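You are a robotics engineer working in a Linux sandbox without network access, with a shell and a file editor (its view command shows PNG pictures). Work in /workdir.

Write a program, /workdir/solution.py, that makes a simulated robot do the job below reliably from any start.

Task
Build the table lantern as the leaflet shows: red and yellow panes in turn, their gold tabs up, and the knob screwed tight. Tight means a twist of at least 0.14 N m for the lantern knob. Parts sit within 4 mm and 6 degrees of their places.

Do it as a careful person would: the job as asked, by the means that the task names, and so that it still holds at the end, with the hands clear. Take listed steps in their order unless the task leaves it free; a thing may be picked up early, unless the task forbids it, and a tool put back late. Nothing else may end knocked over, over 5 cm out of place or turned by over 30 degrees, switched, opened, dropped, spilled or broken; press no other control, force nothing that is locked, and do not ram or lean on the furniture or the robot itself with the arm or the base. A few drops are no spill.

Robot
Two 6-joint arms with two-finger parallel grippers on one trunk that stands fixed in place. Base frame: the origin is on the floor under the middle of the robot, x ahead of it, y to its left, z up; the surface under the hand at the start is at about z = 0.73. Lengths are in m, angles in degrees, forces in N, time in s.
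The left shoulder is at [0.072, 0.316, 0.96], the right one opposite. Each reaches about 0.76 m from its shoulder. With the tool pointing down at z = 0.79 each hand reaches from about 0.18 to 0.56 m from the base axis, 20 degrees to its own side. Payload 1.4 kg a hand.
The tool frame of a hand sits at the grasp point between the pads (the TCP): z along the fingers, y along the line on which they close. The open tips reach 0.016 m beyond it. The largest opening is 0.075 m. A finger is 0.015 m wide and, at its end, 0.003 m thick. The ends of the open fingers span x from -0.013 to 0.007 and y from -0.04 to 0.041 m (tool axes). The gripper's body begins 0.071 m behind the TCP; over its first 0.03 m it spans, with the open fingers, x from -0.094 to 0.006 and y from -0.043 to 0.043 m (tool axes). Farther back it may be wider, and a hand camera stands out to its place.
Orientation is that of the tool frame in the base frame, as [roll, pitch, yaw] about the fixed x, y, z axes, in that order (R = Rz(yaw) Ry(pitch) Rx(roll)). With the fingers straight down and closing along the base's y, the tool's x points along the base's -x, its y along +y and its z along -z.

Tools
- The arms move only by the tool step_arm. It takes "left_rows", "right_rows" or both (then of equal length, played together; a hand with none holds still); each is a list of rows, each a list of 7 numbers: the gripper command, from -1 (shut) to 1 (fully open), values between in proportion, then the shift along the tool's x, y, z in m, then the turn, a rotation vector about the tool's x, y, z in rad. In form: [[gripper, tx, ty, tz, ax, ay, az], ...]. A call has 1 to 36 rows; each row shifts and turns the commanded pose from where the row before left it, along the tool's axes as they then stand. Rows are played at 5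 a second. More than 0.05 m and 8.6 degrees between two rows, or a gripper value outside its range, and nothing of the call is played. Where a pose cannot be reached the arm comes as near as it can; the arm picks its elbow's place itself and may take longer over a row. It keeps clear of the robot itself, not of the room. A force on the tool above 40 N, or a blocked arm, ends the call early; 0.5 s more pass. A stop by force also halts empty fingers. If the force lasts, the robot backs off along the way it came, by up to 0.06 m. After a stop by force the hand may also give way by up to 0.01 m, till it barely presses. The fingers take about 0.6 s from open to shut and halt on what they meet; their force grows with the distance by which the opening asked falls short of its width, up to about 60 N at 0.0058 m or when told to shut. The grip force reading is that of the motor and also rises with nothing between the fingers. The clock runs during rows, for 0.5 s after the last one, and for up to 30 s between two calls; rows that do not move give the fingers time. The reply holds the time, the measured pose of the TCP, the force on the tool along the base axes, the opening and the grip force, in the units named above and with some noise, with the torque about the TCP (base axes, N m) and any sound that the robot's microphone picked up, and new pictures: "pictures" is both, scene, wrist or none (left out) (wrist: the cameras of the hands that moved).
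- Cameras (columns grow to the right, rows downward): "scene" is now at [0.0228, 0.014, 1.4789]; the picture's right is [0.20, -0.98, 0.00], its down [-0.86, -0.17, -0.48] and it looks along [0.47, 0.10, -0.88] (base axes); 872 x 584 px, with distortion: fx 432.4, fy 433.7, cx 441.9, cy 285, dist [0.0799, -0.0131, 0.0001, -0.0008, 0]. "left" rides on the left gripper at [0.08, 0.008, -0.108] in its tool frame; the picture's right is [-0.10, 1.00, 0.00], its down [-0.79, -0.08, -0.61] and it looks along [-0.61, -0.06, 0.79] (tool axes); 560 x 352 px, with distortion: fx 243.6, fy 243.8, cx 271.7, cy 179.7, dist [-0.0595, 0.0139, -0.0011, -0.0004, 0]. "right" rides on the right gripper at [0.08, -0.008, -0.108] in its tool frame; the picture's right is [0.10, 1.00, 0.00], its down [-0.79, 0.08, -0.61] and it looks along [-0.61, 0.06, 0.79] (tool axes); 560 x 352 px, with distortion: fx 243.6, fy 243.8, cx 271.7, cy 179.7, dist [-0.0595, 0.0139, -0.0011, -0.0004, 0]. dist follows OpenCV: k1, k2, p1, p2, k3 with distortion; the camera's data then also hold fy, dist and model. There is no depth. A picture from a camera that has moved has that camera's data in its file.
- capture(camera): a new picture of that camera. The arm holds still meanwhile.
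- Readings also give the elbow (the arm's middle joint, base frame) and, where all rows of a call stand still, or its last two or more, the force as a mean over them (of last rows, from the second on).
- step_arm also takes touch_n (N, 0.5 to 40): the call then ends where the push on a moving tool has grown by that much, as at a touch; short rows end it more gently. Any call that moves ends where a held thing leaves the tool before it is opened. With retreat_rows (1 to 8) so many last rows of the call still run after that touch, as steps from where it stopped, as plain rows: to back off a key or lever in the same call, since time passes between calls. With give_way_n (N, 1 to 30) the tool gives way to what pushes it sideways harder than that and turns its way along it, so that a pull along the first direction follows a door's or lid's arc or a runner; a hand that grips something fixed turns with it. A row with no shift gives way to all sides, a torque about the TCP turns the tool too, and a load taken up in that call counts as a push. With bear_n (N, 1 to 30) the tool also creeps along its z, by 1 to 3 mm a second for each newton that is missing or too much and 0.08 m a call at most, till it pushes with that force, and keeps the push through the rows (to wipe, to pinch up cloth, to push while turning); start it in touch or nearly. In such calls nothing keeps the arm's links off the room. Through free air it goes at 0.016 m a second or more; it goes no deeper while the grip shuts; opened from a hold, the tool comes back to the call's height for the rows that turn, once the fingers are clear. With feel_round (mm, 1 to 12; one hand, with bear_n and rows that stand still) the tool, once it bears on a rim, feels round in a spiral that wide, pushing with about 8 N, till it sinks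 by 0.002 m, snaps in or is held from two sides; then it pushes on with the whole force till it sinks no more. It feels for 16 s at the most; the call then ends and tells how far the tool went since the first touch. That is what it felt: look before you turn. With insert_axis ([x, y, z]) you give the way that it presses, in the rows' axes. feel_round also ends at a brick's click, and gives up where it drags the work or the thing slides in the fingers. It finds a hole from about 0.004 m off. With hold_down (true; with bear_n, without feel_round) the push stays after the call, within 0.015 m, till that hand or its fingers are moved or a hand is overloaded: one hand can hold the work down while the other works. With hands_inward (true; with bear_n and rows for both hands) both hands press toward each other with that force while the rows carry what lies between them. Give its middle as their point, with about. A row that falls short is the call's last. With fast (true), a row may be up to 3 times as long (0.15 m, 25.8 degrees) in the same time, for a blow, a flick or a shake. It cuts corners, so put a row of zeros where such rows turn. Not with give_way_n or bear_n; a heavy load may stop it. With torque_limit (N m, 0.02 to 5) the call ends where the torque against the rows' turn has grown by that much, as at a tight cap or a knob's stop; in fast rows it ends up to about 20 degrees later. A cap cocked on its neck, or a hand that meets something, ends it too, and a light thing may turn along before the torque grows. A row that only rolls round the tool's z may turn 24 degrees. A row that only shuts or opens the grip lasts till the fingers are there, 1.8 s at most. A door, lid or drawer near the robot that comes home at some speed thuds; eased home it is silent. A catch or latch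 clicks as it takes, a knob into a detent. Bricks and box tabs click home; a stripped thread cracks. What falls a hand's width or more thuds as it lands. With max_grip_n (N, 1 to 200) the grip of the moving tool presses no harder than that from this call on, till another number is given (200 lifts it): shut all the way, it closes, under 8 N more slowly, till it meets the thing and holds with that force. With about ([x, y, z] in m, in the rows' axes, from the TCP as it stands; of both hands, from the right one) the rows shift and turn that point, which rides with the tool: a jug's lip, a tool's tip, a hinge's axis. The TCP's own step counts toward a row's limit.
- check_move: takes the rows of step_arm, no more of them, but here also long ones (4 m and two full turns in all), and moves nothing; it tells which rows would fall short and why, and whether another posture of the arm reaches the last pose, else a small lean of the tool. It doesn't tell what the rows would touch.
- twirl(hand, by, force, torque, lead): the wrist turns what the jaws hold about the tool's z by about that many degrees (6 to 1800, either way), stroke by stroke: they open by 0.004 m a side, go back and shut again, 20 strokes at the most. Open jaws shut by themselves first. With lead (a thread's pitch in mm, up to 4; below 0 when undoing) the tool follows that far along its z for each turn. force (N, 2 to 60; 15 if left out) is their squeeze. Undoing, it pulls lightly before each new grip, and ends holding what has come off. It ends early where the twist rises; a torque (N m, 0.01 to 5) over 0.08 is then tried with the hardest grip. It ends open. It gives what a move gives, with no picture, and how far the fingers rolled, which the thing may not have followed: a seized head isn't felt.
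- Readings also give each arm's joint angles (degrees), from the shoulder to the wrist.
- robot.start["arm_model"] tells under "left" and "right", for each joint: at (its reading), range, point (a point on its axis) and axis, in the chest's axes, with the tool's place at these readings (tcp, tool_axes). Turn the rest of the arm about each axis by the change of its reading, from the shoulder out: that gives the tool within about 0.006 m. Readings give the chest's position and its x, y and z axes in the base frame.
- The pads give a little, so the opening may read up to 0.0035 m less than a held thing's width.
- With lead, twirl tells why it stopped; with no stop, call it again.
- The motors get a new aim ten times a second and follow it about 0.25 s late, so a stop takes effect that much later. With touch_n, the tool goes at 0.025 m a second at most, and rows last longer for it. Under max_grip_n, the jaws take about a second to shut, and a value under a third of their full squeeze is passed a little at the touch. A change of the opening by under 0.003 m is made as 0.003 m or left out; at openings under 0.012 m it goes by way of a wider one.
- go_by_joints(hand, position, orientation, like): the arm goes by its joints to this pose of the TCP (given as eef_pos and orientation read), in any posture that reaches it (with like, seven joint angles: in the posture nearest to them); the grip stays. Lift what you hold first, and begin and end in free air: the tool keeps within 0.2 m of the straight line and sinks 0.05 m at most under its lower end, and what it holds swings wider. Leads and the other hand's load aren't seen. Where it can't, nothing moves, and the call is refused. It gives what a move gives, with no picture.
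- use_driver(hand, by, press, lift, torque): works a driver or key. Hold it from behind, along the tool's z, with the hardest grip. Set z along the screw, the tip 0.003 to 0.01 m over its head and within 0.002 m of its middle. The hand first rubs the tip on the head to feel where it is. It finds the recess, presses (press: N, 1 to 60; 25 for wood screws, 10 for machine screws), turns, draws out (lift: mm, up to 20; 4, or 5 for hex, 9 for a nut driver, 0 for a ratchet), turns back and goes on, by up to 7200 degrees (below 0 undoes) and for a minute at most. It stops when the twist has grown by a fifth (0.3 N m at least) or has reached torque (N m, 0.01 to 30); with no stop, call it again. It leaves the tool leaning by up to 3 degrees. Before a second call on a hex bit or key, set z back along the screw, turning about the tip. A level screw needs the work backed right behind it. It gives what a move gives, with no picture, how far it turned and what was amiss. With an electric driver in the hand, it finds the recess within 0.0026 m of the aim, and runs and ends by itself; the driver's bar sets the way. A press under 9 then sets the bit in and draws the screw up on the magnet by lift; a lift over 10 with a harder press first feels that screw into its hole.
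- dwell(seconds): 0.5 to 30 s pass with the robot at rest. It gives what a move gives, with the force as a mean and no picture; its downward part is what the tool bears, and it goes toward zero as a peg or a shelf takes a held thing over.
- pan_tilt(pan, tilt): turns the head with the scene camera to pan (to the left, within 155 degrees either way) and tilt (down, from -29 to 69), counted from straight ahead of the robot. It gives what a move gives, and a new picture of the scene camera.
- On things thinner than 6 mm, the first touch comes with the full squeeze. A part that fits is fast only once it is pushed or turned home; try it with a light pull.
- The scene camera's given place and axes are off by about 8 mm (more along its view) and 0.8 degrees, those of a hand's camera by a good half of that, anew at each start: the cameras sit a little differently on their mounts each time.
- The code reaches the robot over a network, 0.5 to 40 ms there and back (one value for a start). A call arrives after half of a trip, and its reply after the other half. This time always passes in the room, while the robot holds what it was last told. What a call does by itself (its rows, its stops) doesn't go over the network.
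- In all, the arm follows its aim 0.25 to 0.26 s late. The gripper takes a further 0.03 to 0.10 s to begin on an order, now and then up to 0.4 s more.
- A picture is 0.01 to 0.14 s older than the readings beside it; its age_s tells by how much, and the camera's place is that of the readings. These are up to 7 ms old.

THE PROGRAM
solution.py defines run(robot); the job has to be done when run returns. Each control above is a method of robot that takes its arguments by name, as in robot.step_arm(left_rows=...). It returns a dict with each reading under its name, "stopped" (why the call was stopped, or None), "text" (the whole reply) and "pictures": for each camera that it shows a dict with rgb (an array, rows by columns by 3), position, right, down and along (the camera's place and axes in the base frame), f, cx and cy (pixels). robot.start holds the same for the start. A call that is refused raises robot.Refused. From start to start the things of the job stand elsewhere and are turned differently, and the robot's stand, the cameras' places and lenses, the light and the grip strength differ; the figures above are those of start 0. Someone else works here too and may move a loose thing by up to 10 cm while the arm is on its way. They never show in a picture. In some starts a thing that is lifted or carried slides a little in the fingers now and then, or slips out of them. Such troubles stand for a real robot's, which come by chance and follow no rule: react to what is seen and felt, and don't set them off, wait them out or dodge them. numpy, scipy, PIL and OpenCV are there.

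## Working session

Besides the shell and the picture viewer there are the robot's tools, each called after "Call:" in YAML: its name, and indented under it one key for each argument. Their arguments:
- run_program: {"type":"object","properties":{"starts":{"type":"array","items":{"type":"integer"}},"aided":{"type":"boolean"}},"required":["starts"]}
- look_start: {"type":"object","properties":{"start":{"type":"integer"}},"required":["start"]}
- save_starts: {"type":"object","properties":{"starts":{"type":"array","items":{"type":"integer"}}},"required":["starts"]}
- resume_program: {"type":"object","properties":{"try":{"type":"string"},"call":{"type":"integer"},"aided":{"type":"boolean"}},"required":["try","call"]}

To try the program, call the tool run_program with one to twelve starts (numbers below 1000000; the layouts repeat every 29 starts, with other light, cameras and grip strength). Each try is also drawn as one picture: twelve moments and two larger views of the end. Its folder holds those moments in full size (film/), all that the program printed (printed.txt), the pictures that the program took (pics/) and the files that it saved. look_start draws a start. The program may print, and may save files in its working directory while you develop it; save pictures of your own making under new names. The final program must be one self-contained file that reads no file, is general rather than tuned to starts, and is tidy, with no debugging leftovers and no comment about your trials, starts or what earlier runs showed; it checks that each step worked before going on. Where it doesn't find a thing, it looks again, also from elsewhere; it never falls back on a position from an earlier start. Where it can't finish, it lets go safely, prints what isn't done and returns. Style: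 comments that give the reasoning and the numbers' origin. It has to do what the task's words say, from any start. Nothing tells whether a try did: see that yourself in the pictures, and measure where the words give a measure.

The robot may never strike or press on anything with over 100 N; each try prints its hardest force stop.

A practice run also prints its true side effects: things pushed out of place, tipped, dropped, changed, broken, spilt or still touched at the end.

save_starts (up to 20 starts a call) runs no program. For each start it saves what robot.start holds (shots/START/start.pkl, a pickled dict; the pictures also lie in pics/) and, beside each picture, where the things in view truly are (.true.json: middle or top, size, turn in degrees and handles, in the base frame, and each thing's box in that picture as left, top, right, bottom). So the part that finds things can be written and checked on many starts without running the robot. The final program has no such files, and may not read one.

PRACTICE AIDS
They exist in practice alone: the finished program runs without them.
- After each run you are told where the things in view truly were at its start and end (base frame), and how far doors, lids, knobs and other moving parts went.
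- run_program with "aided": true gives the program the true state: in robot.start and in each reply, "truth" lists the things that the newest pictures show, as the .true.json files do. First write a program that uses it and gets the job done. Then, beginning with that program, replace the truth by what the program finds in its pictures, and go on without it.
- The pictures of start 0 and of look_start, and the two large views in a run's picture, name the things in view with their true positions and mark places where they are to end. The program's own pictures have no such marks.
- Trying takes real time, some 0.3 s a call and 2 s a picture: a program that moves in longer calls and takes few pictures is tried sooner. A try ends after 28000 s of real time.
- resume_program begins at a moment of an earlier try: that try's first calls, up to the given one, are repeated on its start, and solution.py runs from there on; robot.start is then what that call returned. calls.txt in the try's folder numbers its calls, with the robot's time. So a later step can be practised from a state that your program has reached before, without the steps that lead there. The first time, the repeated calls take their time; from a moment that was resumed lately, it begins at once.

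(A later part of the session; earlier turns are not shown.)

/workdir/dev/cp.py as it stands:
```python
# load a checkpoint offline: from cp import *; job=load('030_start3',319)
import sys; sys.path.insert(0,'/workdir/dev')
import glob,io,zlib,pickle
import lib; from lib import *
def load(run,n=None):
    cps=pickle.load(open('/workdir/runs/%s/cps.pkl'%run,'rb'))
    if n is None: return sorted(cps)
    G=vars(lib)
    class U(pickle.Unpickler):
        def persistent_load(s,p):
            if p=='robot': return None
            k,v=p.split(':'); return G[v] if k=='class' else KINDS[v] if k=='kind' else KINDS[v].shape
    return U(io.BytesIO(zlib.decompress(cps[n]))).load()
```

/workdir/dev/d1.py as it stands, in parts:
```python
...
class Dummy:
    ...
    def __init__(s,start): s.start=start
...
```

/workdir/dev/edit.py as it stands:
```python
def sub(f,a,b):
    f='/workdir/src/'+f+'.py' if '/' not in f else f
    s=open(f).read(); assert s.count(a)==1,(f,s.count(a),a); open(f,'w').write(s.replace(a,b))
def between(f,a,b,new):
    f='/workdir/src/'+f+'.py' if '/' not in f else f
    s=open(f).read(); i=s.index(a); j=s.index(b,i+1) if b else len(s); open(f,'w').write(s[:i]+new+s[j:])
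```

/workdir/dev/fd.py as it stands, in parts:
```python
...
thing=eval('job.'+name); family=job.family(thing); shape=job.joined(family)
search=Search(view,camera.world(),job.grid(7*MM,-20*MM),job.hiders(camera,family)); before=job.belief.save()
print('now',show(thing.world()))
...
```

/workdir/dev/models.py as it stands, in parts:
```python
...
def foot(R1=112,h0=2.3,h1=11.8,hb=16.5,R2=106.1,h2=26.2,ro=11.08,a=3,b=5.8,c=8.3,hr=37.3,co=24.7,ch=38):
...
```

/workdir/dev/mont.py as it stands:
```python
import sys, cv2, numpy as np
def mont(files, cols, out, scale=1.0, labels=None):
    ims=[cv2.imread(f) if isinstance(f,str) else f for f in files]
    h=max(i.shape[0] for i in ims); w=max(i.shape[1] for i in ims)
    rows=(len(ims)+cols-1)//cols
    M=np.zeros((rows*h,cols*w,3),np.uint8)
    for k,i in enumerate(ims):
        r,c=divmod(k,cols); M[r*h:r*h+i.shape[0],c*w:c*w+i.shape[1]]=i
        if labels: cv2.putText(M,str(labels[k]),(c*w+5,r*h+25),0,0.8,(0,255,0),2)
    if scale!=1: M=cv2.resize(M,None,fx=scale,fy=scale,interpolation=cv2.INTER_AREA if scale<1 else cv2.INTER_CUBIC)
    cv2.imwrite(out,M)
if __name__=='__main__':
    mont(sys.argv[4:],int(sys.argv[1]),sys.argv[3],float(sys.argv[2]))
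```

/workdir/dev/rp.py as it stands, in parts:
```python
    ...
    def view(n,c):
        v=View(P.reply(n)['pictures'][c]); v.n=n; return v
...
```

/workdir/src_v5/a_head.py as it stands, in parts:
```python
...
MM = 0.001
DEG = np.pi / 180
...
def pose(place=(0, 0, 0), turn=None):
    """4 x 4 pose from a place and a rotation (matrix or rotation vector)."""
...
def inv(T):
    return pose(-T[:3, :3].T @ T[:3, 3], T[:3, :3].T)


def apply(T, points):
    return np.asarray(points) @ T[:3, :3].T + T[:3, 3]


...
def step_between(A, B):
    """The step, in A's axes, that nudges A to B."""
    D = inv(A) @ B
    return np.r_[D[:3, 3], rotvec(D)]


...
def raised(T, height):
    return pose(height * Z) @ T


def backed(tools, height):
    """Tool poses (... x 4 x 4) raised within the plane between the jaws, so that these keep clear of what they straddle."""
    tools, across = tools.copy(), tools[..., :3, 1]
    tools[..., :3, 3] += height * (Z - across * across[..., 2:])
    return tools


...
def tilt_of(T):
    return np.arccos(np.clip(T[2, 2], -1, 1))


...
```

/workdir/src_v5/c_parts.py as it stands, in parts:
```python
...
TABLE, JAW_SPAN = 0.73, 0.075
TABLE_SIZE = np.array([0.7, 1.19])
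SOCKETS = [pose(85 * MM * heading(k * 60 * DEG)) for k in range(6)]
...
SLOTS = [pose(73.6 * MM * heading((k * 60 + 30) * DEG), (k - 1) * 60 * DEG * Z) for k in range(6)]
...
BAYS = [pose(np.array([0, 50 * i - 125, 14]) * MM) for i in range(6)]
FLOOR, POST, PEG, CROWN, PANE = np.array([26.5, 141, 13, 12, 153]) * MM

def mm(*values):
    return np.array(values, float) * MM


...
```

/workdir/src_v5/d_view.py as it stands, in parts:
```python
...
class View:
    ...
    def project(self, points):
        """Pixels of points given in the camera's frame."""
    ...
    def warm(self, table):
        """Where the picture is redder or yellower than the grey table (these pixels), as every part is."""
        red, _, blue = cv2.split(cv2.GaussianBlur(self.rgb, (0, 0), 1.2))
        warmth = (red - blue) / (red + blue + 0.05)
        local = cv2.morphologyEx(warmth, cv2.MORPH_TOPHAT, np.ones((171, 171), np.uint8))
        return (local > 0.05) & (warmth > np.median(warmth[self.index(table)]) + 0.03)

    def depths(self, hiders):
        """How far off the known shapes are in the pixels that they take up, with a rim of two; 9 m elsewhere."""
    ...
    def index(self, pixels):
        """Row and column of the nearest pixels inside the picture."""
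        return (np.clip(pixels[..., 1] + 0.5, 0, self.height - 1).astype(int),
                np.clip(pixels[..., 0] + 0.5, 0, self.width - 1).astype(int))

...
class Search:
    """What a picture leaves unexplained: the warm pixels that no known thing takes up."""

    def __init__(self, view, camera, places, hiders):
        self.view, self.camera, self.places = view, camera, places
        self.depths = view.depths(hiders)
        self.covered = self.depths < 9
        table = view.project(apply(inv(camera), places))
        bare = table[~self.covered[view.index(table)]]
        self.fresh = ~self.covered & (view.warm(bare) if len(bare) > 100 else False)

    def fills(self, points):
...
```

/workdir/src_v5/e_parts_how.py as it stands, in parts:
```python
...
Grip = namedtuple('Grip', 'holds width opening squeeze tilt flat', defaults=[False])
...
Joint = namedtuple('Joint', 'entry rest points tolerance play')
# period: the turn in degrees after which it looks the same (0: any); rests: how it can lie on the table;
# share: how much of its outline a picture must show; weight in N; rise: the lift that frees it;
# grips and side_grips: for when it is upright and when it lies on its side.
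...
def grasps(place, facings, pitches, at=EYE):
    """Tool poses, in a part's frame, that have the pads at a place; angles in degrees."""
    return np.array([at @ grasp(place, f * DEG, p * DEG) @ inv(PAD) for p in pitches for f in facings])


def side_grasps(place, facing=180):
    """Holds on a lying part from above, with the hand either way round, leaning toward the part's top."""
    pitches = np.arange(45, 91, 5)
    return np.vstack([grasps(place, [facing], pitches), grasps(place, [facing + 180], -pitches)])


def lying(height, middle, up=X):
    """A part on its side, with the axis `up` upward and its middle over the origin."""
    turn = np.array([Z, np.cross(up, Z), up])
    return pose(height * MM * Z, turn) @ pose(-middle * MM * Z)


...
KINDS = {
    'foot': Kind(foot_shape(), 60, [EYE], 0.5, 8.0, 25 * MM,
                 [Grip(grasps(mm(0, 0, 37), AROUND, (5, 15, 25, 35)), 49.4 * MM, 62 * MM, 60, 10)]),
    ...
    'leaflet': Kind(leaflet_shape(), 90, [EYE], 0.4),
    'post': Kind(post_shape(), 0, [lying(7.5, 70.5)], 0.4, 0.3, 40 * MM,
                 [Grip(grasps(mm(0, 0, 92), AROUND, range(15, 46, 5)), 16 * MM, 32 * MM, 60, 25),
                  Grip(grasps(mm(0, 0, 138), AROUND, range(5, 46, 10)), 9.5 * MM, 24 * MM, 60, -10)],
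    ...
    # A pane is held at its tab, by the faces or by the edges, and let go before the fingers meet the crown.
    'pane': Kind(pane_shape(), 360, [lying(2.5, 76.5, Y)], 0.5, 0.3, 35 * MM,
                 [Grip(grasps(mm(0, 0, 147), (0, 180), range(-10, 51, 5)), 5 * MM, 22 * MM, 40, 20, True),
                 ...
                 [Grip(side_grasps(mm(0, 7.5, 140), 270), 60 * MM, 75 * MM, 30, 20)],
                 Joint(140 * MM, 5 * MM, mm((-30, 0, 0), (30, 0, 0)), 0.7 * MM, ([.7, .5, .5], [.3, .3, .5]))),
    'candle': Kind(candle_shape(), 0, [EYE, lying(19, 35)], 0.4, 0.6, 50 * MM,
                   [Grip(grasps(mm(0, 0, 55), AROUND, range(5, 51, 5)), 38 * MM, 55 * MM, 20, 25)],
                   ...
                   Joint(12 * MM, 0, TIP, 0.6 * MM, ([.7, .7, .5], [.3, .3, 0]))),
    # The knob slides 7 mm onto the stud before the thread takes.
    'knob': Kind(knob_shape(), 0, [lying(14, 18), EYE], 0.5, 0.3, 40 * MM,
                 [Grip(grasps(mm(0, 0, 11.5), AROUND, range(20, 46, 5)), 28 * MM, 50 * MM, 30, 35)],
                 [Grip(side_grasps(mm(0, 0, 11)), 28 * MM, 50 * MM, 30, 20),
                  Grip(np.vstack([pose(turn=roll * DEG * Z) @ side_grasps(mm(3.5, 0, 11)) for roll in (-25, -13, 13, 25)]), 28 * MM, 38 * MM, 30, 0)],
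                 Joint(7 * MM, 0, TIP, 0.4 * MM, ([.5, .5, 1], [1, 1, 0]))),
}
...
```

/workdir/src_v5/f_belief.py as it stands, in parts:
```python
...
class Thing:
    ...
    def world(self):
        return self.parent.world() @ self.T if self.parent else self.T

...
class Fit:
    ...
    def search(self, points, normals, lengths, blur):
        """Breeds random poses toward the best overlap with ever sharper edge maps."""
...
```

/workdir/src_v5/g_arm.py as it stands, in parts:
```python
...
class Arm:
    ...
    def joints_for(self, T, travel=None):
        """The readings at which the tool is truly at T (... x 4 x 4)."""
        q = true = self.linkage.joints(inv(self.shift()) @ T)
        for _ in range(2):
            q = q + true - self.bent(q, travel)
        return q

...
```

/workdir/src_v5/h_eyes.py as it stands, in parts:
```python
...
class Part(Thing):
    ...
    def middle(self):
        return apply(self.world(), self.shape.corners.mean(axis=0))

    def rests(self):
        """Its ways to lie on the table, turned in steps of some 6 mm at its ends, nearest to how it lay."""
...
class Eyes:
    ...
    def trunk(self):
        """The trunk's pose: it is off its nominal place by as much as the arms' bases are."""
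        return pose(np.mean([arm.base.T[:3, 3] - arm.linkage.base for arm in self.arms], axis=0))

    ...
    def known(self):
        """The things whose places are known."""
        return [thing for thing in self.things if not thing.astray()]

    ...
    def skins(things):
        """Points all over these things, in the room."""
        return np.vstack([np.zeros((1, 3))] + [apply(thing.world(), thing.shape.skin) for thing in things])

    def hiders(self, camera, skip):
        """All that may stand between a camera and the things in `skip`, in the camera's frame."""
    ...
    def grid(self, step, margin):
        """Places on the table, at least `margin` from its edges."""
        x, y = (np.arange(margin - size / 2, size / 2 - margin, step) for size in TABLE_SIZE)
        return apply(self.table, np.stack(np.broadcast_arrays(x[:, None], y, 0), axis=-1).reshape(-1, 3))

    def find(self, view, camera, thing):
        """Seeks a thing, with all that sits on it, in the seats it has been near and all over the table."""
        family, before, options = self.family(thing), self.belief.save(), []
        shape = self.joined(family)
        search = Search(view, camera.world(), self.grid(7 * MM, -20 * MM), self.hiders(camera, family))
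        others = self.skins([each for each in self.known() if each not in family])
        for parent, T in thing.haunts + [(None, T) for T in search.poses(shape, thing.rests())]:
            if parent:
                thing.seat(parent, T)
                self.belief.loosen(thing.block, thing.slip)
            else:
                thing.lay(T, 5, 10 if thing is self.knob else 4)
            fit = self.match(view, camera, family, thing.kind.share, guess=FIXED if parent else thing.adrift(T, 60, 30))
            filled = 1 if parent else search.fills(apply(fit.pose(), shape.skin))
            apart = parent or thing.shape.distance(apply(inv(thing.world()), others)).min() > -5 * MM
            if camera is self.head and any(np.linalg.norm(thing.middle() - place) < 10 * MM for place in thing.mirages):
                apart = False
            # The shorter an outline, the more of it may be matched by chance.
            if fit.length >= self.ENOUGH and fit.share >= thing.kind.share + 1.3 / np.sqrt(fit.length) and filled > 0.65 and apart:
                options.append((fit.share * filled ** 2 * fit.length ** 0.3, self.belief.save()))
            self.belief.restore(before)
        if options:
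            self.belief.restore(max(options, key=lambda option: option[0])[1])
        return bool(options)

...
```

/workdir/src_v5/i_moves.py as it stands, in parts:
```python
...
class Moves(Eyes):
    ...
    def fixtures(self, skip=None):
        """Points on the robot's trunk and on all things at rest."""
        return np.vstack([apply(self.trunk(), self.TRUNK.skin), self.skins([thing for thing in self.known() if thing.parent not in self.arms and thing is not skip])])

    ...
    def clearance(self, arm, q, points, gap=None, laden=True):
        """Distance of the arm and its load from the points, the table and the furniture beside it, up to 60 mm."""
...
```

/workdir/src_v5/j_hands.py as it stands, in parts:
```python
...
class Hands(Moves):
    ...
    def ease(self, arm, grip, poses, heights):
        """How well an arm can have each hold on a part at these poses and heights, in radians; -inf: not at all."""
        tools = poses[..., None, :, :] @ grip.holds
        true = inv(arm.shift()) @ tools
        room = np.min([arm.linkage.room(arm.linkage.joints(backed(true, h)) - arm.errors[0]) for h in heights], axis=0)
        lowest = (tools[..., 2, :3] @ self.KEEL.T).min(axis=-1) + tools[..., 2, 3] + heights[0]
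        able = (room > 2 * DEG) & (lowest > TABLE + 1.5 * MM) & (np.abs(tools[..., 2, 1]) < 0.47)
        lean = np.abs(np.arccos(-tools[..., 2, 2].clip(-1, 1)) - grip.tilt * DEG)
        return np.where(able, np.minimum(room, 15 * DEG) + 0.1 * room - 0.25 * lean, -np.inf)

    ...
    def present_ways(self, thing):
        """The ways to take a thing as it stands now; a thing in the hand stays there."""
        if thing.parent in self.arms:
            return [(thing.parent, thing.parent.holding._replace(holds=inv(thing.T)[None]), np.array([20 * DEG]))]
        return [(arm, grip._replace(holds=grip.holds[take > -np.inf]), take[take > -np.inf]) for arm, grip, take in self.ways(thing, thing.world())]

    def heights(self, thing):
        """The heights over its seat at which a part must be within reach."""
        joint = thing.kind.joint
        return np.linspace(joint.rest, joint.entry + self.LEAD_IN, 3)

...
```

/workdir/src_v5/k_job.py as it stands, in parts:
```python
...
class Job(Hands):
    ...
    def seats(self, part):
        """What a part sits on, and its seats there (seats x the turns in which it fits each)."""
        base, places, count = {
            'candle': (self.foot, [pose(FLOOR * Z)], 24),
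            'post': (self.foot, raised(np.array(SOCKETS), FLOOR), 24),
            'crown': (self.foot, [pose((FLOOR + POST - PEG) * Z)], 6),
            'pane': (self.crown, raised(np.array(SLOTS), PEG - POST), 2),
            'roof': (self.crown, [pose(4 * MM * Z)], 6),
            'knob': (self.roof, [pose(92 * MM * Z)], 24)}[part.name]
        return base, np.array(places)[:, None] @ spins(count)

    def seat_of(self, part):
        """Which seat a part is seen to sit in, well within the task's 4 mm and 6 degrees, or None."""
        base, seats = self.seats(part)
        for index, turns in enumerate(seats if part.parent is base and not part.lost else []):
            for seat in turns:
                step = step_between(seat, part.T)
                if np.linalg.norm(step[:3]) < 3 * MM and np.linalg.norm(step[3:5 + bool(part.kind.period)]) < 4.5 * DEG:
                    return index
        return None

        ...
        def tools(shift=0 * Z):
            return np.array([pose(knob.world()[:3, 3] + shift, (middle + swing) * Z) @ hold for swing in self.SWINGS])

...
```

View /workdir/view/ov.png

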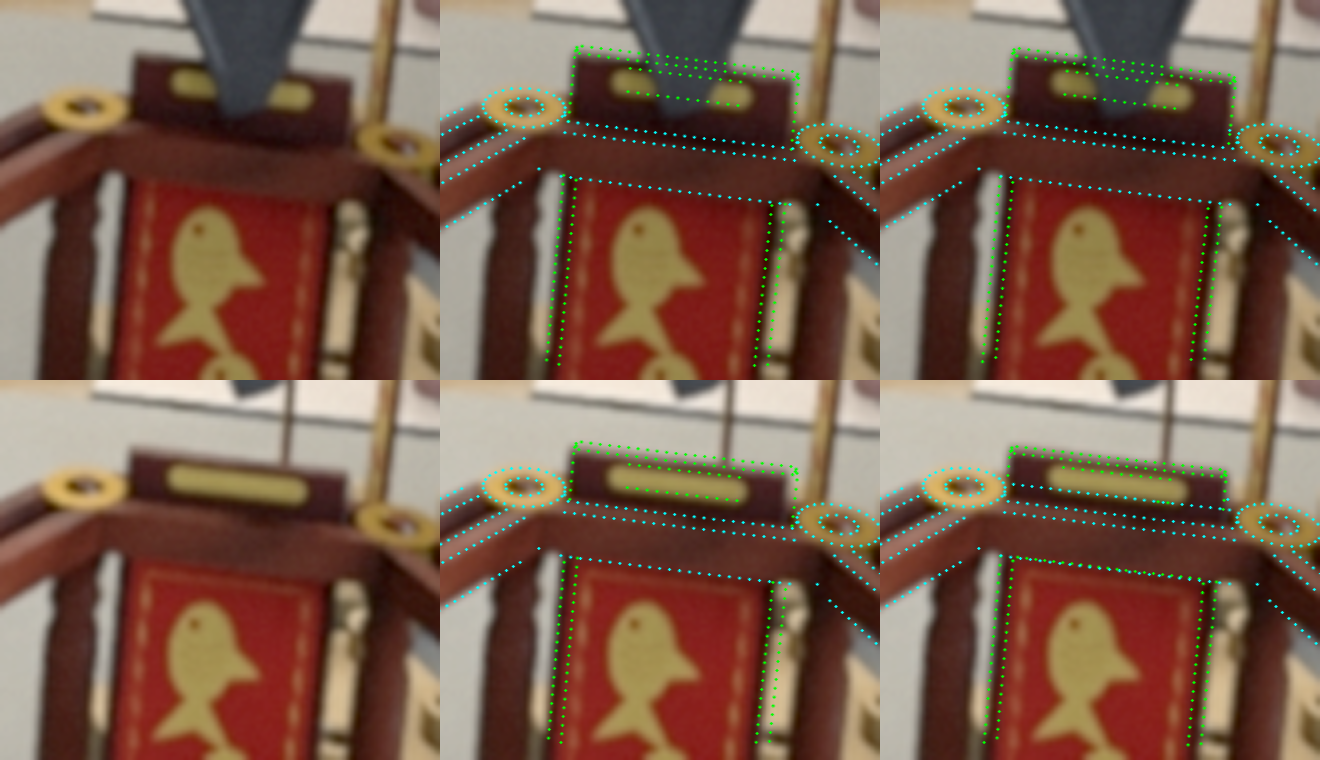

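```bash
cd /workdir; grep -h -B0 -E "^\[[0-9]+ [0-9]+s\] +(> insert|< insert)" runs/030_*/dev.txt runs/032_*/dev.txt | sed -E 's/ +/ /g' | awk '/> insert/{n=substr($5,1,4)} /< insert/{ $1=$2=$3=$4=$5=$6=""; a[n]=a[n] " " $0} END{for(k in a) print k, a[k]}' | sed -E 's/ +/ /g; s/\[ /[/g; s/ \]/]/g; s/-0\.([] ])/0\1/g'; python3 - <<'E'
import pickle,numpy as np
log=pickle.load(open('/workdir/runs/030_start1/log.pkl','rb'))
seen={}
for name,kw,r in log[::-1]:
    for t in r.get('truth') or []:
        k=t['name']
        if k not in seen and ('pane' in k or 'crown' in k or 'post' in k or 'foot' in k or 'roof' in k or 'candle' in k): seen[k]=1; print({a:(np.round(b,4).tolist() if not isinstance(b,str) else b) for a,b in t.items() if a in('name','centre','size')})
for t in log[0][2]['truth']:
    if 'pane' in t['name']: print(t['centre'],t['size']); break
E
```

```text
cand [0.5 -0.5 -0.4 0.1 0.1 0] [1. -0.1 -0.4 0 0.2 0.] [0.1 0.3 -0.3 0 0.1 0] [0.1 -0.3 -0.3 0.1 0 0] [0.3 -0.4 -0.3 0. 0. 0.] [-0.4 -0.4 -0.3 0.1 0 0.]
crow [0.3 0.1 0.4 0 0. -0.2] [-0.3 -0.3 0.5 0. 0.1 0] [-0.1 -0.1 0.7 -0.2 0 0.1] [0.2 0 0.6 0 0 0.1] [-0.6 0. 0.6 0 0.1 0.1] [0.7 -0.3 0.7 -0.1 0.1 0.]
knob [-0.1 0. 0.5 0.1 -0.1 0.] [0.1 0 0.6 0.1 -0.1 0.] [-0.1 -0.1 0.8 0.1 0 0]
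roof [0.3 0.6 -0.1 0. 0 0.1] [-0.2 0.6 0. 0 0 0.1] [-0.5 0.7 -0.4 0 0 0.3]
post [0. 0.1 -0.1 -0.2 0.1 0.] [0. 0. -0.1 -0.1 0.1 0.] [0.1 0.1 0.1 -0.2 0.1 0.] [0. 0.1 0 -0.2 0. 0] [0. 0 0.1 0.1 0.1 0] [0.2 0. 0.2 0. 0.3 0] [0. 0.1 0.1 -0.1 -0.1 0.] [0. 0.2 -0.1 -0.4 0.1 0.] [0 0. 0.1 -0.1 -0.1 0] [0.1 0 0.1 0 0.2 0] [0 -0.1 0.1 0.1 0. 0.] [0. 0 0.1 0. 0. 0] [0. 0. 0.2 -0.1 0.1 0.] [0. 0.2 0.1 -0.2 0. 0.] [0.2 0.1 0. -0.2 0.3 0.] [0.1 0. 0.3 0 0.3 0] [0.1 0.1 0 -0.1 0.2 0.] [0 -0.1 0.2 0.1 0.1 0] [0 0. 0 0 0. 0] [0.1 0 0. 0 0.1 0] [0.1 0. 0 -0.1 0.2 0.] [0.1 0.2 0.1 -0.3 0.2 0] [0.1 0 0.2 0.1 0.1 0] [0.1 -0.1 0.2 0.2 0.2 0] [-0.1 -0.1 0.1 0.1 -0.1 0.] [-0.1 -0.1 0. 0.1 -0.1 0] [0.1 0 0.1 0.1 0.2 0] [0. 0.1 0.1 -0.2 0. 0.] [-0.1 0 0.2 0 -0.2 0.] [0. 0. 0.1 -0.1 0 0] [0. 0.1 0.1 -0.3 0.2 0.] [0. 0 0 0. 0.1 0.] [0 0.1 0.1 -0.1 0 0] [0.2 0. 0.1 -0.1 0.3 0.] [0 0 0.1 0.1 0.1 0] [0 0. 0.1 -0.1 0. 0]
pane [0 0.1 -0.2 -0.2 0. -0.1] [0.8 -0.3 -0.2 0.2 0.2 0] [-0.3 0.2 -0.3 0 -0.1 -0.1] [1.1 0.7 -0.4 0 0.3 0.5] [0.9 0.1 -0.3 0 0.3 0] [-0.6 -0.1 -0.4 0.1 -0.2 0.] [-0.3 -0.2 -0.5 0.1 -0.1 0.1] [0.1 -0.3 -0.7 0.2 0.1 0.1] [-1.1 0.1 0.1 0. -0.2 -0.1] [1.4 1.7 -0.4 0.7 -0.1 0.2] [-0.7 1.9 -1. 0.1 -0.1 0.2] [-1.4 1. -2. -0.6 -0.1 0.4] [-1.5 -1. -2.3 0.4 -0.1 0] [-0.1 0 -0.5 0 0 0.1] [0.6 0.1 -0.4 -0.1 0.1 0.2] [0.1 0.1 -0.6 -0.1 0.1 0.1] [0.7 0.2 -0.3 -0.1 0.1 0.] [-0.9 -2.1 -1.4 -0.2 -0.1 1.5] [-0.1 -0.2 -1.1 0.5 0.2 -1.1] [0.1 -1.3 -0.3 -0.4 0.2 -0.4] [0. 0. -0.7 0.1 0 0.2] [-0.4 0.2 -0.1 -0.2 -0.1 0.1] [-0.1 0.2 -0.6 -0.2 0 0.1] [1. -0.2 -3.2 1.9 0.4 -0.1] [-0.8 -1.3 -1.3 -0.3 -0.2 0.] [-1.2 -0.1 -0.9 0.3 -0.1 -0.2] [-1.2 -0.1 -0.4 0. -0.2 -0.1] [-0.3 0. -0.5 0. -0.1 -0.1] [-0.8 0.2 -0.3 0 -0.2 0.] [-0.6 0.7 -0.6 0.5 -0.3 1.1]
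{'name': 'lantern foot', 'centre': [0.413, 0.037, 0.75], 'size': [0.224, 0.194, 0.04]}
{'name': 'lantern post', 'centre': [0.377, -0.04, 0.827], 'size': [0.016, 0.016, 0.141]}
{'name': 'blossom pane', 'centre': [0.352, -0.004, 0.832], 'size': [0.06, 0.005, 0.153]}
{'name': 'fish pane', 'centre': [0.346, 0.069, 0.832], 'size': [0.06, 0.005, 0.153]}
{'name': 'crown frame', 'centre': [0.413, 0.037, 0.891], 'size': [0.192, 0.169, 0.012]}
{'name': 'lantern roof', 'centre': [0.413, 0.037, 0.938], 'size': [0.216, 0.187, 0.099]}
{'name': 'pane rack', 'centre': [0.514, 0.376, 0.75], 'size': [0.085, 0.29, 0.04]}
{'name': 'post holder', 'centre': [0.417, 0.222, 0.746], 'size': [0.095, 0.15, 0.033]}
{'name': 'battery candle', 'centre': [0.414, 0.037, 0.803], 'size': [0.038, 0.038, 0.094]}
[0.391, 0.371, 0.82] [0.06, 0.005, 0.153]
```

```bash
cd /workdir; cat dev/surv.py; cat dev/truefound.py | head -30; cat dev/playback.py
```

```text
import sys; sys.path.insert(0,'/workdir/dev')
from lib import *
from ov import pics_of, view_of
from top import topdown
def survey(s):
    run=sorted(glob.glob(f'/workdir/runs/02[4-6]_start{s}'))[0]; P=pics_of(run); log=pickle.load(open(run+'/log.pkl','rb'))
    out={}
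    for name,kw,r in log[1:]:
        if name=='pan_tilt': out[(kw['pan'],kw['tilt'])]=(view_of(*P[r['_n']]),r)
    return out,log
if __name__=='__main__':
    S=range(18,29)
    mont([topdown(survey(s)[0][0,58][0],0.0032,x=(0.1,0.95),y=(-0.75,0.75)) for s in S],4,'/workdir/view/m.png',labels=S)
# view/found/N.pkl moved into the true frame -> view/found/tN.pkl
from lib import *
from d1 import survey
for s in range(29):
    F=pickle.load(open('/workdir/view/found/%d.pkl'%s,'rb')); tr=survey(s)[0][0,58][1]['truth']; A=[];B=[]
    for n,lost,T in F[1:-1]:
        m=[np.array(u['centre'][:2]) for u in tr if n in u['name']]
        if m and not lost and n in('foot','crown','roof','post','pane','candle'):
            A.append(T[:2,3]); B.append(min(m,key=lambda c:np.linalg.norm(c-T[:2,3])))
    A=np.array(A);B=np.array(B); a,b=A.mean(0),B.mean(0); z=np.vdot((A-a)@[1,1j],(B-b)@[1,1j]); k=abs(z)/((A-a)**2).sum(); R=rot(np.angle(z)*Z)
    out=[]
    for n,lost,T in F:
        T=T.copy(); T[:3,:3]=R@T[:3,:3]; T[:2,3]=b+k*R[:2,:2]@(T[:2,3]-a)
        if lost: T=pose(*{6:([.188,.057,TABLE],95*DEG*Z),25:([.212,-.335,TABLE],30*DEG*Z)}[s])@lying(14,18)
        out.append((n,False,T))
    print(s,((a-b)/MM).round(),'%.1f %.3f'%(np.angle(z)/DEG,k),end='; ')
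    pickle.dump(out,open('/workdir/view/found/t%d.pkl'%s,'wb'))
# a robot that answers from the log of a run
import pickle,glob,os,cv2
class Playback:
    class Refused(Exception): pass
    def __init__(s,run,n=0):
        s.run='/workdir/runs/'+run; log=pickle.load(open(s.run+'/log.pkl','rb')); s.start=log[0][2]; s.n=n
        s.by={r['_n']:(name,r) for name,kw,r in log[1:]}; s.file={}
        files=sorted(glob.glob(s.run+'/pics/*.png'),key=lambda f:int(os.path.basename(f).split('_')[0]))
        for c in('left','right','scene'):
            ns=[n for n,(name,r) in sorted(s.by.items()) if c in r['pictures']]
            for n,f in zip(ns[::-1],[f for f in files if f.endswith('_%s.png'%c)][::-1]): s.file[n]=f
    def reply(s,n):
        name,r=s.by[n]
        return {**r,'pictures':{c:{**p,'rgb':cv2.imread(s.file[n])[...,::-1].copy()} for c,p in r['pictures'].items()}}
    def __getattr__(s,name):
        if name.startswith('_'): raise AttributeError(name)
        def call(**kw):
            s.n+=1
            assert s.by[s.n][0]==name,('diverged',s.n,name,s.by[s.n][0])
            return s.reply(s.n)
        return call
```

```bash
cd /workdir/dev; export OMP_NUM_THREADS=1 OPENBLAS_NUM_THREADS=1; cat d1.py; python3 - <<'E'
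from edit import *
# search: only what is seen against the table counts as fresh
sub('d_view',"""    def __init__(self, view, camera, places, hiders):
        self.view, self.camera, self.places = view, camera, places
        self.depths = view.depths(hiders)
        self.covered = self.depths < 9
        table = view.project(apply(inv(camera), places))
        bare = table[~self.covered[view.index(table)]]
        self.fresh = ~self.covered & (view.warm(bare) if len(bare) > 100 else False)
""","""    def __init__(self, view, camera, table, places, hiders):
        self.view, self.camera, self.places = view, camera, places
        self.depths = view.depths(hiders)
        # Beyond the table's edges lies a wooden floor, as warm as any part, so pixels there tell nothing.
        rays = view.rays(np.dstack(np.meshgrid(np.arange(1.5, view.width, 4), np.arange(1.5, view.height, 4)))) @ camera[:3, :3].T
        spots = camera[:3, 3] + rays * (TABLE - camera[2, 3]) / np.minimum(rays[:, 2:], -1e-3)
        beyond = (np.abs(apply(inv(table), spots)[:, :2]) > TABLE_SIZE / 2 - 10 * MM).any(axis=1)
        self.covered = (self.depths < 9) | beyond.reshape(view.height // 4, -1).repeat(4, axis=0).repeat(4, axis=1)
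        self.fresh = ~self.covered & (view.warm(~self.covered) if (~self.covered).sum() > 1000 else False)
""")
sub('d_view',"""        return (local > 0.05) & (warmth > np.median(warmth[self.index(table)]) + 0.03)
""","""        return (local > 0.05) & (warmth > np.median(warmth[table]) + 0.03)
""")
sub('h_eyes',"""        search = Search(view, camera.world(), self.grid(7 * MM, -20 * MM), self.hiders(camera, family))
        others = self.skins([each for each in self.known() if each not in family])
        for parent, T in thing.haunts + [(None, T) for T in search.poses(shape, thing.rests())]:
""","""        search = Search(view, camera.world(), self.table, self.grid(7 * MM, 0), self.hiders(camera, family))
        others = self.skins([each for each in self.known() if each not in family])
        poses = search.poses(shape, thing.rests())
        if not thing.lost:
            poses += [thing.T, pose(thing.middle(), np.pi * Z) @ pose(-thing.middle()) @ thing.T]       # as it was, and end for end
        for parent, T in thing.haunts + [(None, T) for T in poses]:
""")
# seats
sub('c_parts',"FLOOR, POST, PEG, CROWN, PANE = np.array([26.5, 141, 13, 12, 153]) * MM","FLOOR, CROWN, PANE = np.array([26, 155, 153]) * MM      # the foot's floor and the crown's seat over the table; a pane's height")
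sub('k_job',"raised(np.array(SOCKETS), FLOOR), 24)","raised(np.array(SOCKETS), FLOOR + 0.5 * MM), 24)")
sub('k_job',"[pose((FLOOR + POST - PEG) * Z)]","[pose(CROWN * Z)]")
sub('k_job',"raised(np.array(SLOTS), PEG - POST)","raised(np.array(SLOTS), FLOOR - CROWN)")
sub('e_parts_how',"Joint(140 * MM, 5 * MM,","Joint(141 * MM, 6 * MM,")
sub('k_job',"""                step = step_between(seat, part.T)
""","""                step = step_between(seat, part.T)
                step[2] = max(step[2], 0)       # it cannot be lower than its seat
""")
E
grep -n "HOVER\|\.rise\|PEG\|POST\b" ../src/*.py
```

```text
import sys; sys.path.insert(0,'/workdir/dev')
from surv import *
class Dummy:
    class Refused(Exception): pass
    def __init__(s,start): s.start=start
def parked(s,cls=None):
    V,log=survey(s); c=(cls or Eyes)(Dummy(shot(s))); v,r=V[0,58]
    for a in c.arms: a.moved([a.linkage.joints(read_pose(r,a.side))]); a.command=read_pose(r,a.side)
    c.head.put(None,v.read,doubt([5,5,12],0.7))
    return c,V,r
if __name__=='__main__':
  for s in map(int,sys.argv[1:]):
    c,V,r=parked(s); v=V[0,58][0]; t0=time.time()
    c.robot.pan_tilt=lambda **k:{'pictures':{'scene':{**r['pictures']['scene'],'rgb':(v.rgb*255).round().astype('uint8')}}}; c.find_table(); c.survey(v,c.head)
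    out=[]
    for t in c.things:
        if t.lost: out.append(t.name.upper()+' LOST'); continue
        f=c.match(v,c.head,[t],2); m=[u for u in r['truth'] if t.name in u['name']]
        e=''
        if m:
            p=apply(t.world(),mm(0,0,60 if t.name in('post','pane') else 0)); e=' %.0f'%(min(np.linalg.norm(p[:2]-u['centre'][:2]) for u in m)/MM)
        out.append(('%s %.2f%s'%(t.name[:3],f.share,e),t.name))
    L=[o if isinstance(o,str) else o[0] for o in out if isinstance(o,str) or o[1] not in('post','pane')]
    P={k:[o[0].split()[1:] for o in out if not isinstance(o,str) and o[1]==k] for k in('post','pane')}
    print(s,'%.0fs'%(time.time()-t0),'|'.join(L),*['%s min %s max %s'%(k,min(x[0] for x in P[k]),max(int(x[1]) for x in P[k])) for k in P if P[k]],[round(float(np.median(p.tints)),2) if p.tints else None for p in c.panes],flush=True)
    os.makedirs('/workdir/view/found',exist_ok=True)
    cv2.imwrite('/workdir/view/found/%d.png'%s,draw(v,[(t.shape,inv(c.head.world())@t.world()) for t in c.known()],s=1))
    pickle.dump([('table',False,c.table)]+[(t.name,t.lost,t.world()) for t in c.things]+[('head',False,c.head.world())],open('/workdir/view/found/%d.pkl'%s,'wb'))
../src/j_hands.py:14:    HOVER = 70 * MM         # the look before a grasp is from this high, where the fingers clear a post's top
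../src/j_hands.py:32:        return [(arm, grip, self.ease(arm, grip, T, (0, self.HOVER))) for arm in self.arms for grip in grips]
../src/j_hands.py:75:            at_take = 8 * MM if thing.parent is plan.arm else room(plan, thing.world(), np.linspace(0, self.HOVER, 3))
../src/j_hands.py:116:        stops = [raised(T, h) for T in poses for h in (0, heights[-1], self.HOVER)]
../src/j_hands.py:140:        self.travel(arm, backed(thing.world() @ hold, self.HOVER))
../src/j_hands.py:155:        rise = thing.kind.joint.entry + self.LEAD_IN if thing.parent in self.family(self.foot) else thing.kind.rise
../src/k_job.py:229:        stops = [(0, swing) for swing in self.SWINGS[::3]] + [(KINDS['knob'].rise, 0)]
../src/k_job.py:245:        self.travel(arm, tools(knob.kind.rise * Z)[at])
../src/k_job.py:262:                self.line(arm, raised(arm.world(), knob.kind.rise), 5 * MM)
```

```bash
cd /workdir/dev; export OMP_NUM_THREADS=1 OPENBLAS_NUM_THREADS=1; python3 - <<'E'
from edit import *
sub('h_eyes',"""        if not thing.lost:
            poses +=""","""        if not thing.lost and tilt_of(thing.T) > 45 * DEG:
            poses +=""")
sub('d_view',"""        rays = view.rays(np.dstack(np.meshgrid(np.arange(1.5, view.width, 4), np.arange(1.5, view.height, 4)))) @ camera[:3, :3].T
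""","""        pixels = np.dstack(np.meshgrid(np.arange(1.5, view.width, 4), np.arange(1.5, view.height, 4)))
        rays = view.rays(pixels) @ camera[:3, :3].T
""")
sub('d_view',"""        self.covered = (self.depths < 9) | beyond.reshape(view.height // 4, -1).repeat(4, axis=0).repeat(4, axis=1)
""","""        self.covered = (self.depths < 9) | (cv2.resize(beyond.reshape(pixels.shape[:2]) * 1.0, (view.width, view.height)) > 0.5)
""")
sub('j_hands',"""    HOVER = 70 * MM         # the look before a grasp is from this high, where the fingers clear a post's top
""","")
sub('j_hands',"T, (0, self.HOVER))","T, (0, thing.kind.rise))")
sub('j_hands',"np.linspace(0, self.HOVER, 3)","np.linspace(0, thing.kind.rise, 3)")
sub('j_hands',"(0, heights[-1], self.HOVER)","(0, heights[-1], 70 * MM)")
sub('j_hands',"backed(thing.world() @ hold, self.HOVER)","backed(thing.world() @ hold, thing.kind.rise)")
sub('e_parts_how',"rise: the lift that frees it;","rise: the height from which the fingers\n# come down on it, clear of its top, and the lift that frees it;")
sub('e_parts_how',"0.5, 8.0, 25 * MM,","0.5, 8.0, 40 * MM,")
sub('e_parts_how',"0.4, 0.3, 40 * MM,\n                 [Grip(grasps(mm(0, 0, 92)","0.4, 0.3, 70 * MM,\n                 [Grip(grasps(mm(0, 0, 92)")
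sub('e_parts_how',"0.5, 0.3, 35 * MM,","0.5, 0.3, 40 * MM,")
sub('e_parts_how',"0.4, 0.6, 50 * MM,","0.4, 0.6, 65 * MM,")
sub('e_parts_how',"""                  Grip(np.vstack([pose(turn=roll * DEG * Z) @ side_grasps(mm(3.5, 0, 11)) for roll in (-25, -13, 13, 25)]), 28 * MM, 38 * MM, 30, 0)],
""","""                  Grip(rolled(side_grasps(mm(3.5, 0, 11)), (13, 25)), 28 * MM, 38 * MM, 30, 0),
                  Grip(rolled(side_grasps(mm(3, 0, 27.5)), (25, 30, 35)), 17 * MM, 26 * MM, 30, -30)],
""")
sub('e_parts_how',"""    # The knob slides 7 mm onto the stud before the thread takes.
""","""    # The knob slides 7 mm onto the stud before the thread takes. Where it lies hard by something tall, the hand
    # leans away from that, or takes it by its slim finial.
""")
sub('e_parts_how',"""def lying(""","""def rolled(holds, angles):
    \"\"\"Holds turned either way about a round part's axis.\"\"\"
    return np.vstack([pose(turn=side * angle * DEG * Z) @ holds for angle in angles for side in (-1, 1)])


def lying(""")
sub('j_hands',"np.abs(tools[..., 2, 1]) < 0.47","np.abs(tools[..., 2, 1]) < 0.6")
E
cd ..; python3 dev/fd.py 032_start42 39 knob 2>&1 | grep share; python3 dev/fd.py 032_start46 623 knob 2>&1 | grep share; cat > dev/k6.py <<'E'
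from cp import *
c=load(sys.argv[1],int(sys.argv[2])); k=eval('c.'+sys.argv[3])
pts=c.fixtures(k); print(k.world()[:3,3],c.foot.world()[:3,3], k.world()[:3,2],c.trunk()[:3,3])
for arm,grip,take in c.present_ways(k):
    rows=[]
    for h,t in zip(grip.holds,take):
        T=k.world()@h
        cl=[c.clearance(arm,arm.joints_for(backed(T,z)),pts,grip.opening,False)/MM for z in(0,.02,.04)]
        rows.append((float(round(min(cl),1)),np.round(cl,1).tolist(),round(t/DEG),round(180-tilt_of(T)/DEG),round(np.arctan2(T[1,2],T[0,2])/DEG)))
    print(arm.side,grip.opening,len(rows),sorted(rows,reverse=True)[:4])
E
python3 dev/k6.py 032_start35 51 knob
```

```text
[0.1867 0.0358 0.744 ] [0.3529 0.1427 0.7299] [ 0.019   0.9998 -0.    ] [ 0.0154 -0.003  -0.0038]
left 0.05 10 [(-17.2, [-17.2, -16.5, -11.2], 14, 0, -86), (-17.4, [-17.3, -17.4, -11.2], 15, 5, -91), (-17.4, [-17.4, -17.4, -11.2], 16, 10, -91), (-17.5, [-17.1, -17.5, -13.5], 18, 20, -91)]
left 0.038 39 [(-4.1, [-4.1, -1.1, 3.4], 12, 25, -169), (-4.1, [-4.1, -1.1, 3.3], 12, 27, -158), (-4.3, [-4.3, -1.1, 3.2], 11, 29, -149), (-4.8, [-4.8, -1.1, 2.4], 10, 35, -133)]
left 0.026000000000000002 54 [(1.6, [1.6, 4.5, 12.6], 2, 35, 179), (1.2, [1.2, 4.7, 11.5], 2, 35, -172), (0.8, [0.8, 4.6, 11.0], 2, 36, -164), (0.6, [0.6, 3.4, 10.7], 3, 30, -171)]
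right 0.05 6 [(-17.2, [-17.2, -16.5, -11.2], 13, 0, -86), (-21.1, [-21.1, -17.4, -17.5], 14, 5, -91), (-26.2, [-26.2, -17.4, -17.4], 15, 10, -91), (-26.2, [-26.2, -22.1, -17.5], 17, 20, -91)]
right 0.038 21 [(-4.0, [-4.0, -1.2, 3.3], 11, 25, 179), (-4.6, [-4.6, -1.2, 3.4], 10, 25, -169), (-7.3, [-7.3, -1.8, 3.3], 9, 27, -158), (-9.2, [-9.2, -3.7, 1.8], 0, 29, -149)]
right 0.026000000000000002 26 [(1.6, [1.6, 4.6, 12.5], 0, 35, 179), (1.1, [1.1, 4.7, 11.9], -7, 35, -172), (0.7, [0.7, 3.4, 10.7], 0, 30, -171), (0.7, [0.7, 3.3, 10.5], 2, 30, 179)]
```

```bash
cd /workdir; export OMP_NUM_THREADS=1 OPENBLAS_NUM_THREADS=1; sed -i 's/Search(view,camera.world(),job.grid(7\*MM,-20\*MM)/Search(view,camera.world(),job.table,job.grid(7*MM,0)/' dev/fd.py; python3 dev/fd.py 032_start42 39 knob 2>&1 | grep -v Warn| tail -9; python3 dev/fd.py 032_start46 623 knob 2>&1 | tail -9
```

```text
now [ 334.3 -468.8  744. ] yaw 5.9 tilt 90.0
[ 335.2 -470.2  744. ] yaw 0.0 tilt 90.0 share 0.78 len 159 need 0.60 filled 1.00 -> [ 334.2 -468.8  744. ] yaw 5.6 tilt 90.0
[ 347.1 -458.2  744. ] yaw 0.0 tilt 90.0 share 0.33 len 161 need 0.60 filled 0.94 -> [ 347.1 -458.2  744. ] yaw 0.0 tilt 90.0
[ 343.1 -456.5  744. ] yaw 0.0 tilt 90.0 share 0.28 len 155 need 0.60 filled 0.79 -> [ 343.1 -456.5  744. ] yaw 0.0 tilt 90.0
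[ 346.  -467.3  730. ] yaw 5.9 tilt 0.0 share 0.20 len 164 need 0.60 filled 0.91 -> [ 346.  -467.3  730. ] yaw 5.9 tilt 0.0
[ 343.2 -478.1  744. ] yaw 0.0 tilt 90.0 share 0.31 len 169 need 0.60 filled 0.80 -> [ 343.2 -478.1  744. ] yaw 0.0 tilt 90.0
[ 358.7 -454.6  744. ] yaw 0.0 tilt 90.0 share 0.39 len 160 need 0.60 filled 0.91 -> [ 358.7 -454.6  744. ] yaw 0.0 tilt 90.0
[ 341.8 -478.   744. ] yaw 0.0 tilt 90.0 share 0.37 len 167 need 0.60 filled 0.83 -> [ 341.8 -478.   744. ] yaw 0.0 tilt 90.0
[ 336.8 -482.6  744. ] yaw 0.0 tilt 90.0 share 0.78 len 159 need 0.60 filled 1.00 -> [ 334.1 -469.1  744. ] yaw 14.2 tilt 90.0
now [ 219.4 -306.5  744. ] yaw -126.9 tilt 90.0
[ 214.9 -306.6  744. ] yaw 0.0 tilt 90.0 share 0.70 len 157 need 0.60 filled 1.00 -> [ 219.2 -306.4  744. ] yaw -133.2 tilt 90.0
[ 227.6 -300.9  730. ] yaw -126.9 tilt 0.0 share 0.31 len 158 need 0.60 filled 1.00 -> [ 227.6 -300.9  730. ] yaw -126.9 tilt 0.0
[ 154.6 -570.6  744. ] yaw 0.0 tilt 90.0 share 0.39 len 90 need 0.64 filled 0.00 -> [ 154.6 -570.6  744. ] yaw 0.0 tilt 90.0
[ 228.8 -309.9  744. ] yaw 0.0 tilt 90.0 share 0.39 len 161 need 0.60 filled 0.98 -> [ 228.8 -309.9  744. ] yaw 0.0 tilt 90.0
[ 219.4 -291.9  744. ] yaw 0.0 tilt 90.0 share 0.40 len 154 need 0.60 filled 0.77 -> [ 219.4 -291.9  744. ] yaw 0.0 tilt 90.0
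[ 228.8 -291.9  744. ] yaw 0.0 tilt 90.0 share 0.50 len 155 need 0.60 filled 0.78 -> [ 228.8 -291.9  744. ] yaw 0.0 tilt 90.0
[ 156.2 -568.9  744. ] yaw 0.0 tilt 90.0 share 0.33 len 88 need 0.64 filled 1.00 -> [ 156.2 -568.9  744. ] yaw 0.0 tilt 90.0
[ 230.4 -283.1  744. ] yaw 0.0 tilt 90.0 share 0.30 len 153 need 0.60 filled 0.83 -> [ 230.4 -283.1  744. ] yaw 0.0 tilt 90.0
```

View /workdir/view/fd.png

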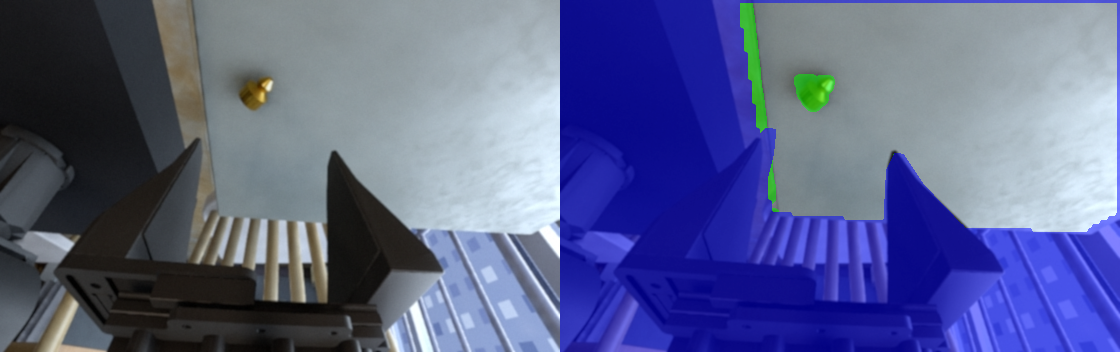

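```bash
cd /workdir; export OMP_NUM_THREADS=1 OPENBLAS_NUM_THREADS=1; (python3 dev/d1.py $(seq 0 14) > /tmp/a.txt 2>&1 & python3 dev/d1.py $(seq 15 28) > /tmp/b.txt 2>&1; wait); cat /tmp/a.txt /tmp/b.txt | cut -d'[' -f1 | cut -c1-170; python3 dev/pm2.py 032_start38 15 | head -8
```

```text
0 28s foo 0.82 5|roo 0.79 9|cro 0.93 7|rac 0.74|sta 0.74|lea 0.85|can 0.88 6|kno 0.89 post min 0.74 max 4 pane min 0.80 max 5 
1 30s foo 0.78 2|roo 0.68 2|cro 0.87 2|rac 0.68|sta 0.62|lea 0.83|can 0.95 2|kno 0.90 post min 0.79 max 2 pane min 0.61 max 3 
2 27s foo 0.82 4|roo 0.75 7|cro 0.92 5|rac 0.73|sta 0.65|lea 0.90|can 0.93 6|kno 0.94 post min 0.86 max 4 pane min 0.70 max 6 
3 26s foo 0.78 8|roo 0.73 11|cro 0.88 9|rac 0.75|sta 0.65|lea 0.83|can 0.83 8|kno 0.89 post min 0.79 max 6 pane min 0.71 max 5 
4 19s foo 0.82 9|roo 0.80 11|cro 0.92 10|rac 0.68|sta 0.67|lea 0.96|can 0.93 10|kno 0.97 post min 0.70 max 9 pane min 0.74 max 9 
5 23s foo 0.76 3|roo 0.77 4|cro 0.82 4|rac 0.82|sta 0.65|lea 0.87|can 0.93 3|kno 0.93 post min 0.76 max 4 pane min 0.67 max 5 
6 23s foo 0.73 18|roo 0.71 17|cro 0.86 15|rac 0.81|sta 0.62|lea 0.84|can 0.82 14|KNOB LOST post min 0.73 max 20 pane min 0.58 max 23 
7 24s foo 0.75 5|roo 0.80 10|cro 0.88 8|rac 0.74|sta 0.66|lea 0.88|can 0.91 8|kno 0.89 post min 0.78 max 5 pane min 0.67 max 4 
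8 29s foo 0.75 5|roo 0.82 8|cro 0.79 5|rac 0.74|sta 0.64|lea 0.95|can 0.94 7|kno 0.65 post min 0.72 max 6 pane min 0.66 max 8 
9 19s foo 0.79 14|roo 0.76 17|cro 0.94 15|rac 0.66|sta 0.67|lea 0.91|can 0.94 14|kno 0.86 post min 0.80 max 13 pane min 0.68 max 15 
10 29s foo 0.70 12|roo 0.82 14|cro 0.86 11|rac 0.75|sta 0.66|lea 0.94|can 0.90 12|kno 0.96 post min 0.70 max 12 pane min 0.71 max 12 
11 21s foo 0.73 7|roo 0.80 6|cro 0.87 7|rac 0.81|sta 0.66|lea 0.90|can 0.81 5|kno 0.88 post min 0.78 max 9 pane min 0.69 max 10 
12 21s foo 0.80 11|roo 0.73 10|cro 0.88 10|rac 0.76|sta 0.65|lea 0.85|can 0.94 10|kno 0.94 post min 0.78 max 9 pane min 0.70 max 10 
13 22s foo 0.77 13|roo 0.77 13|cro 0.89 10|rac 0.73|sta 0.85|lea 0.89|can 0.88 11|kno 0.89 post min 0.77 max 12 pane min 0.61 max 13 
14 22s foo 0.81 8|roo 0.84 5|cro 0.88 6|rac 0.68|sta 0.75|lea 0.90|can 0.95 6|kno 0.71 post min 0.76 max 9 pane min 0.70 max 10 
15 29s foo 0.72 16|roo 0.76 12|cro 0.90 12|rac 0.67|sta 0.67|lea 0.91|can 0.92 15|kno 0.96 post min 0.83 max 19 pane min 0.83 max 23 
16 21s foo 0.73 3|roo 0.78 10|cro 0.88 8|rac 0.72|sta 0.65|lea 0.87|can 0.95 6|kno 0.91 post min 0.74 max 1 pane min 0.67 max 2 
17 28s foo 0.71 11|roo 0.78 15|cro 0.89 10|rac 0.72|sta 0.89|lea 0.86|can 0.93 12|kno 0.79 post min 0.70 max 13 pane min 0.62 max 14 
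18 29s foo 0.79 9|roo 0.77 21|cro 0.88 16|rac 0.81|sta 0.68|lea 0.92|can 0.91 15|kno 0.94 post min 0.78 max 5 pane min 0.71 max 10 
19 27s foo 0.80 5|roo 0.78 7|cro 0.89 5|rac 0.79|sta 0.62|lea 0.87|can 0.94 6|kno 0.94 post min 0.73 max 5 pane min 0.71 max 6 
20 25s foo 0.76 1|roo 0.80 4|cro 0.94 6|rac 0.70|sta 0.82|lea 0.87|can 0.83 5|kno 0.86 post min 0.72 max 2 pane min 0.64 max 3 
21 25s foo 0.73 5|roo 0.77 6|cro 0.89 6|rac 0.74|sta 0.63|lea 0.86|can 0.92 5|kno 0.95 post min 0.78 max 7 pane min 0.62 max 7 
22 22s foo 0.80 7|roo 0.75 12|cro 0.88 10|rac 0.79|sta 0.71|lea 0.91|can 0.90 3|kno 0.99 post min 0.76 max 6 pane min 0.71 max 8 
23 27s foo 0.85 7|roo 0.81 2|cro 0.88 4|rac 0.81|sta 0.72|lea 0.89|can 0.83 3|kno 0.91 post min 0.78 max 9 pane min 0.77 max 12 
24 27s foo 0.72 8|roo 0.77 8|cro 0.81 7|rac 0.71|sta 0.61|lea 0.91|can 0.88 8|kno 0.83 post min 0.74 max 9 pane min 0.61 max 10 
25 25s foo 0.75 9|roo 0.81 15|cro 0.84 9|rac 0.76|sta 0.72|lea 0.88|can 0.90 11|kno 0.91 post min 0.71 max 7 pane min 0.64 max 6 
26 27s foo 0.75 9|roo 0.81 13|cro 0.83 8|rac 0.75|sta 0.65|lea 0.94|can 0.94 9|kno 0.79 post min 0.76 max 7 pane min 0.65 max 8 
27 29s foo 0.75 12|roo 0.77 15|cro 0.89 12|rac 0.73|sta 0.65|lea 0.86|can 0.96 14|kno 0.94 post min 0.72 max 14 pane min 0.65 max 15 
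28 26s foo 0.75 11|roo 0.73 11|cro 0.84 11|rac 0.64|sta 0.70|lea 0.86|can 0.93 10|kno 0.95 post min 0.71 max 11 pane min 0.66 max 12 
foot [397.   9.] normals [27, 87, 147, -153, -93, -33]
  0.71  -22 l60/59     8 l60/59     8 l60/59   -99          -22 l60/59   -22 l60/59 
  0.66  -19 l60/50     9 l60/54    11 l60/50   -99            1 l60/40     6 l60/40 
  0.61  -19 l60/50     9 l60/54    14 l60/35   -99            1 l60/40     9 l60/40 
  0.56  -18 l60/50     9 l60/54    16 l60/30   -99            1 l60/40     9 l60/40 
  0.51  -18 l60/50     9 l60/54    17 l60/25   -99            1 l60/40     9 l60/40 
  0.46   -0 l5/35      9 l60/54    17 l60/25     6 l5/25      1 l60/40     9 l60/40 
334 [ 0.3641 -0.4983] [0.5748 0.4469]
```

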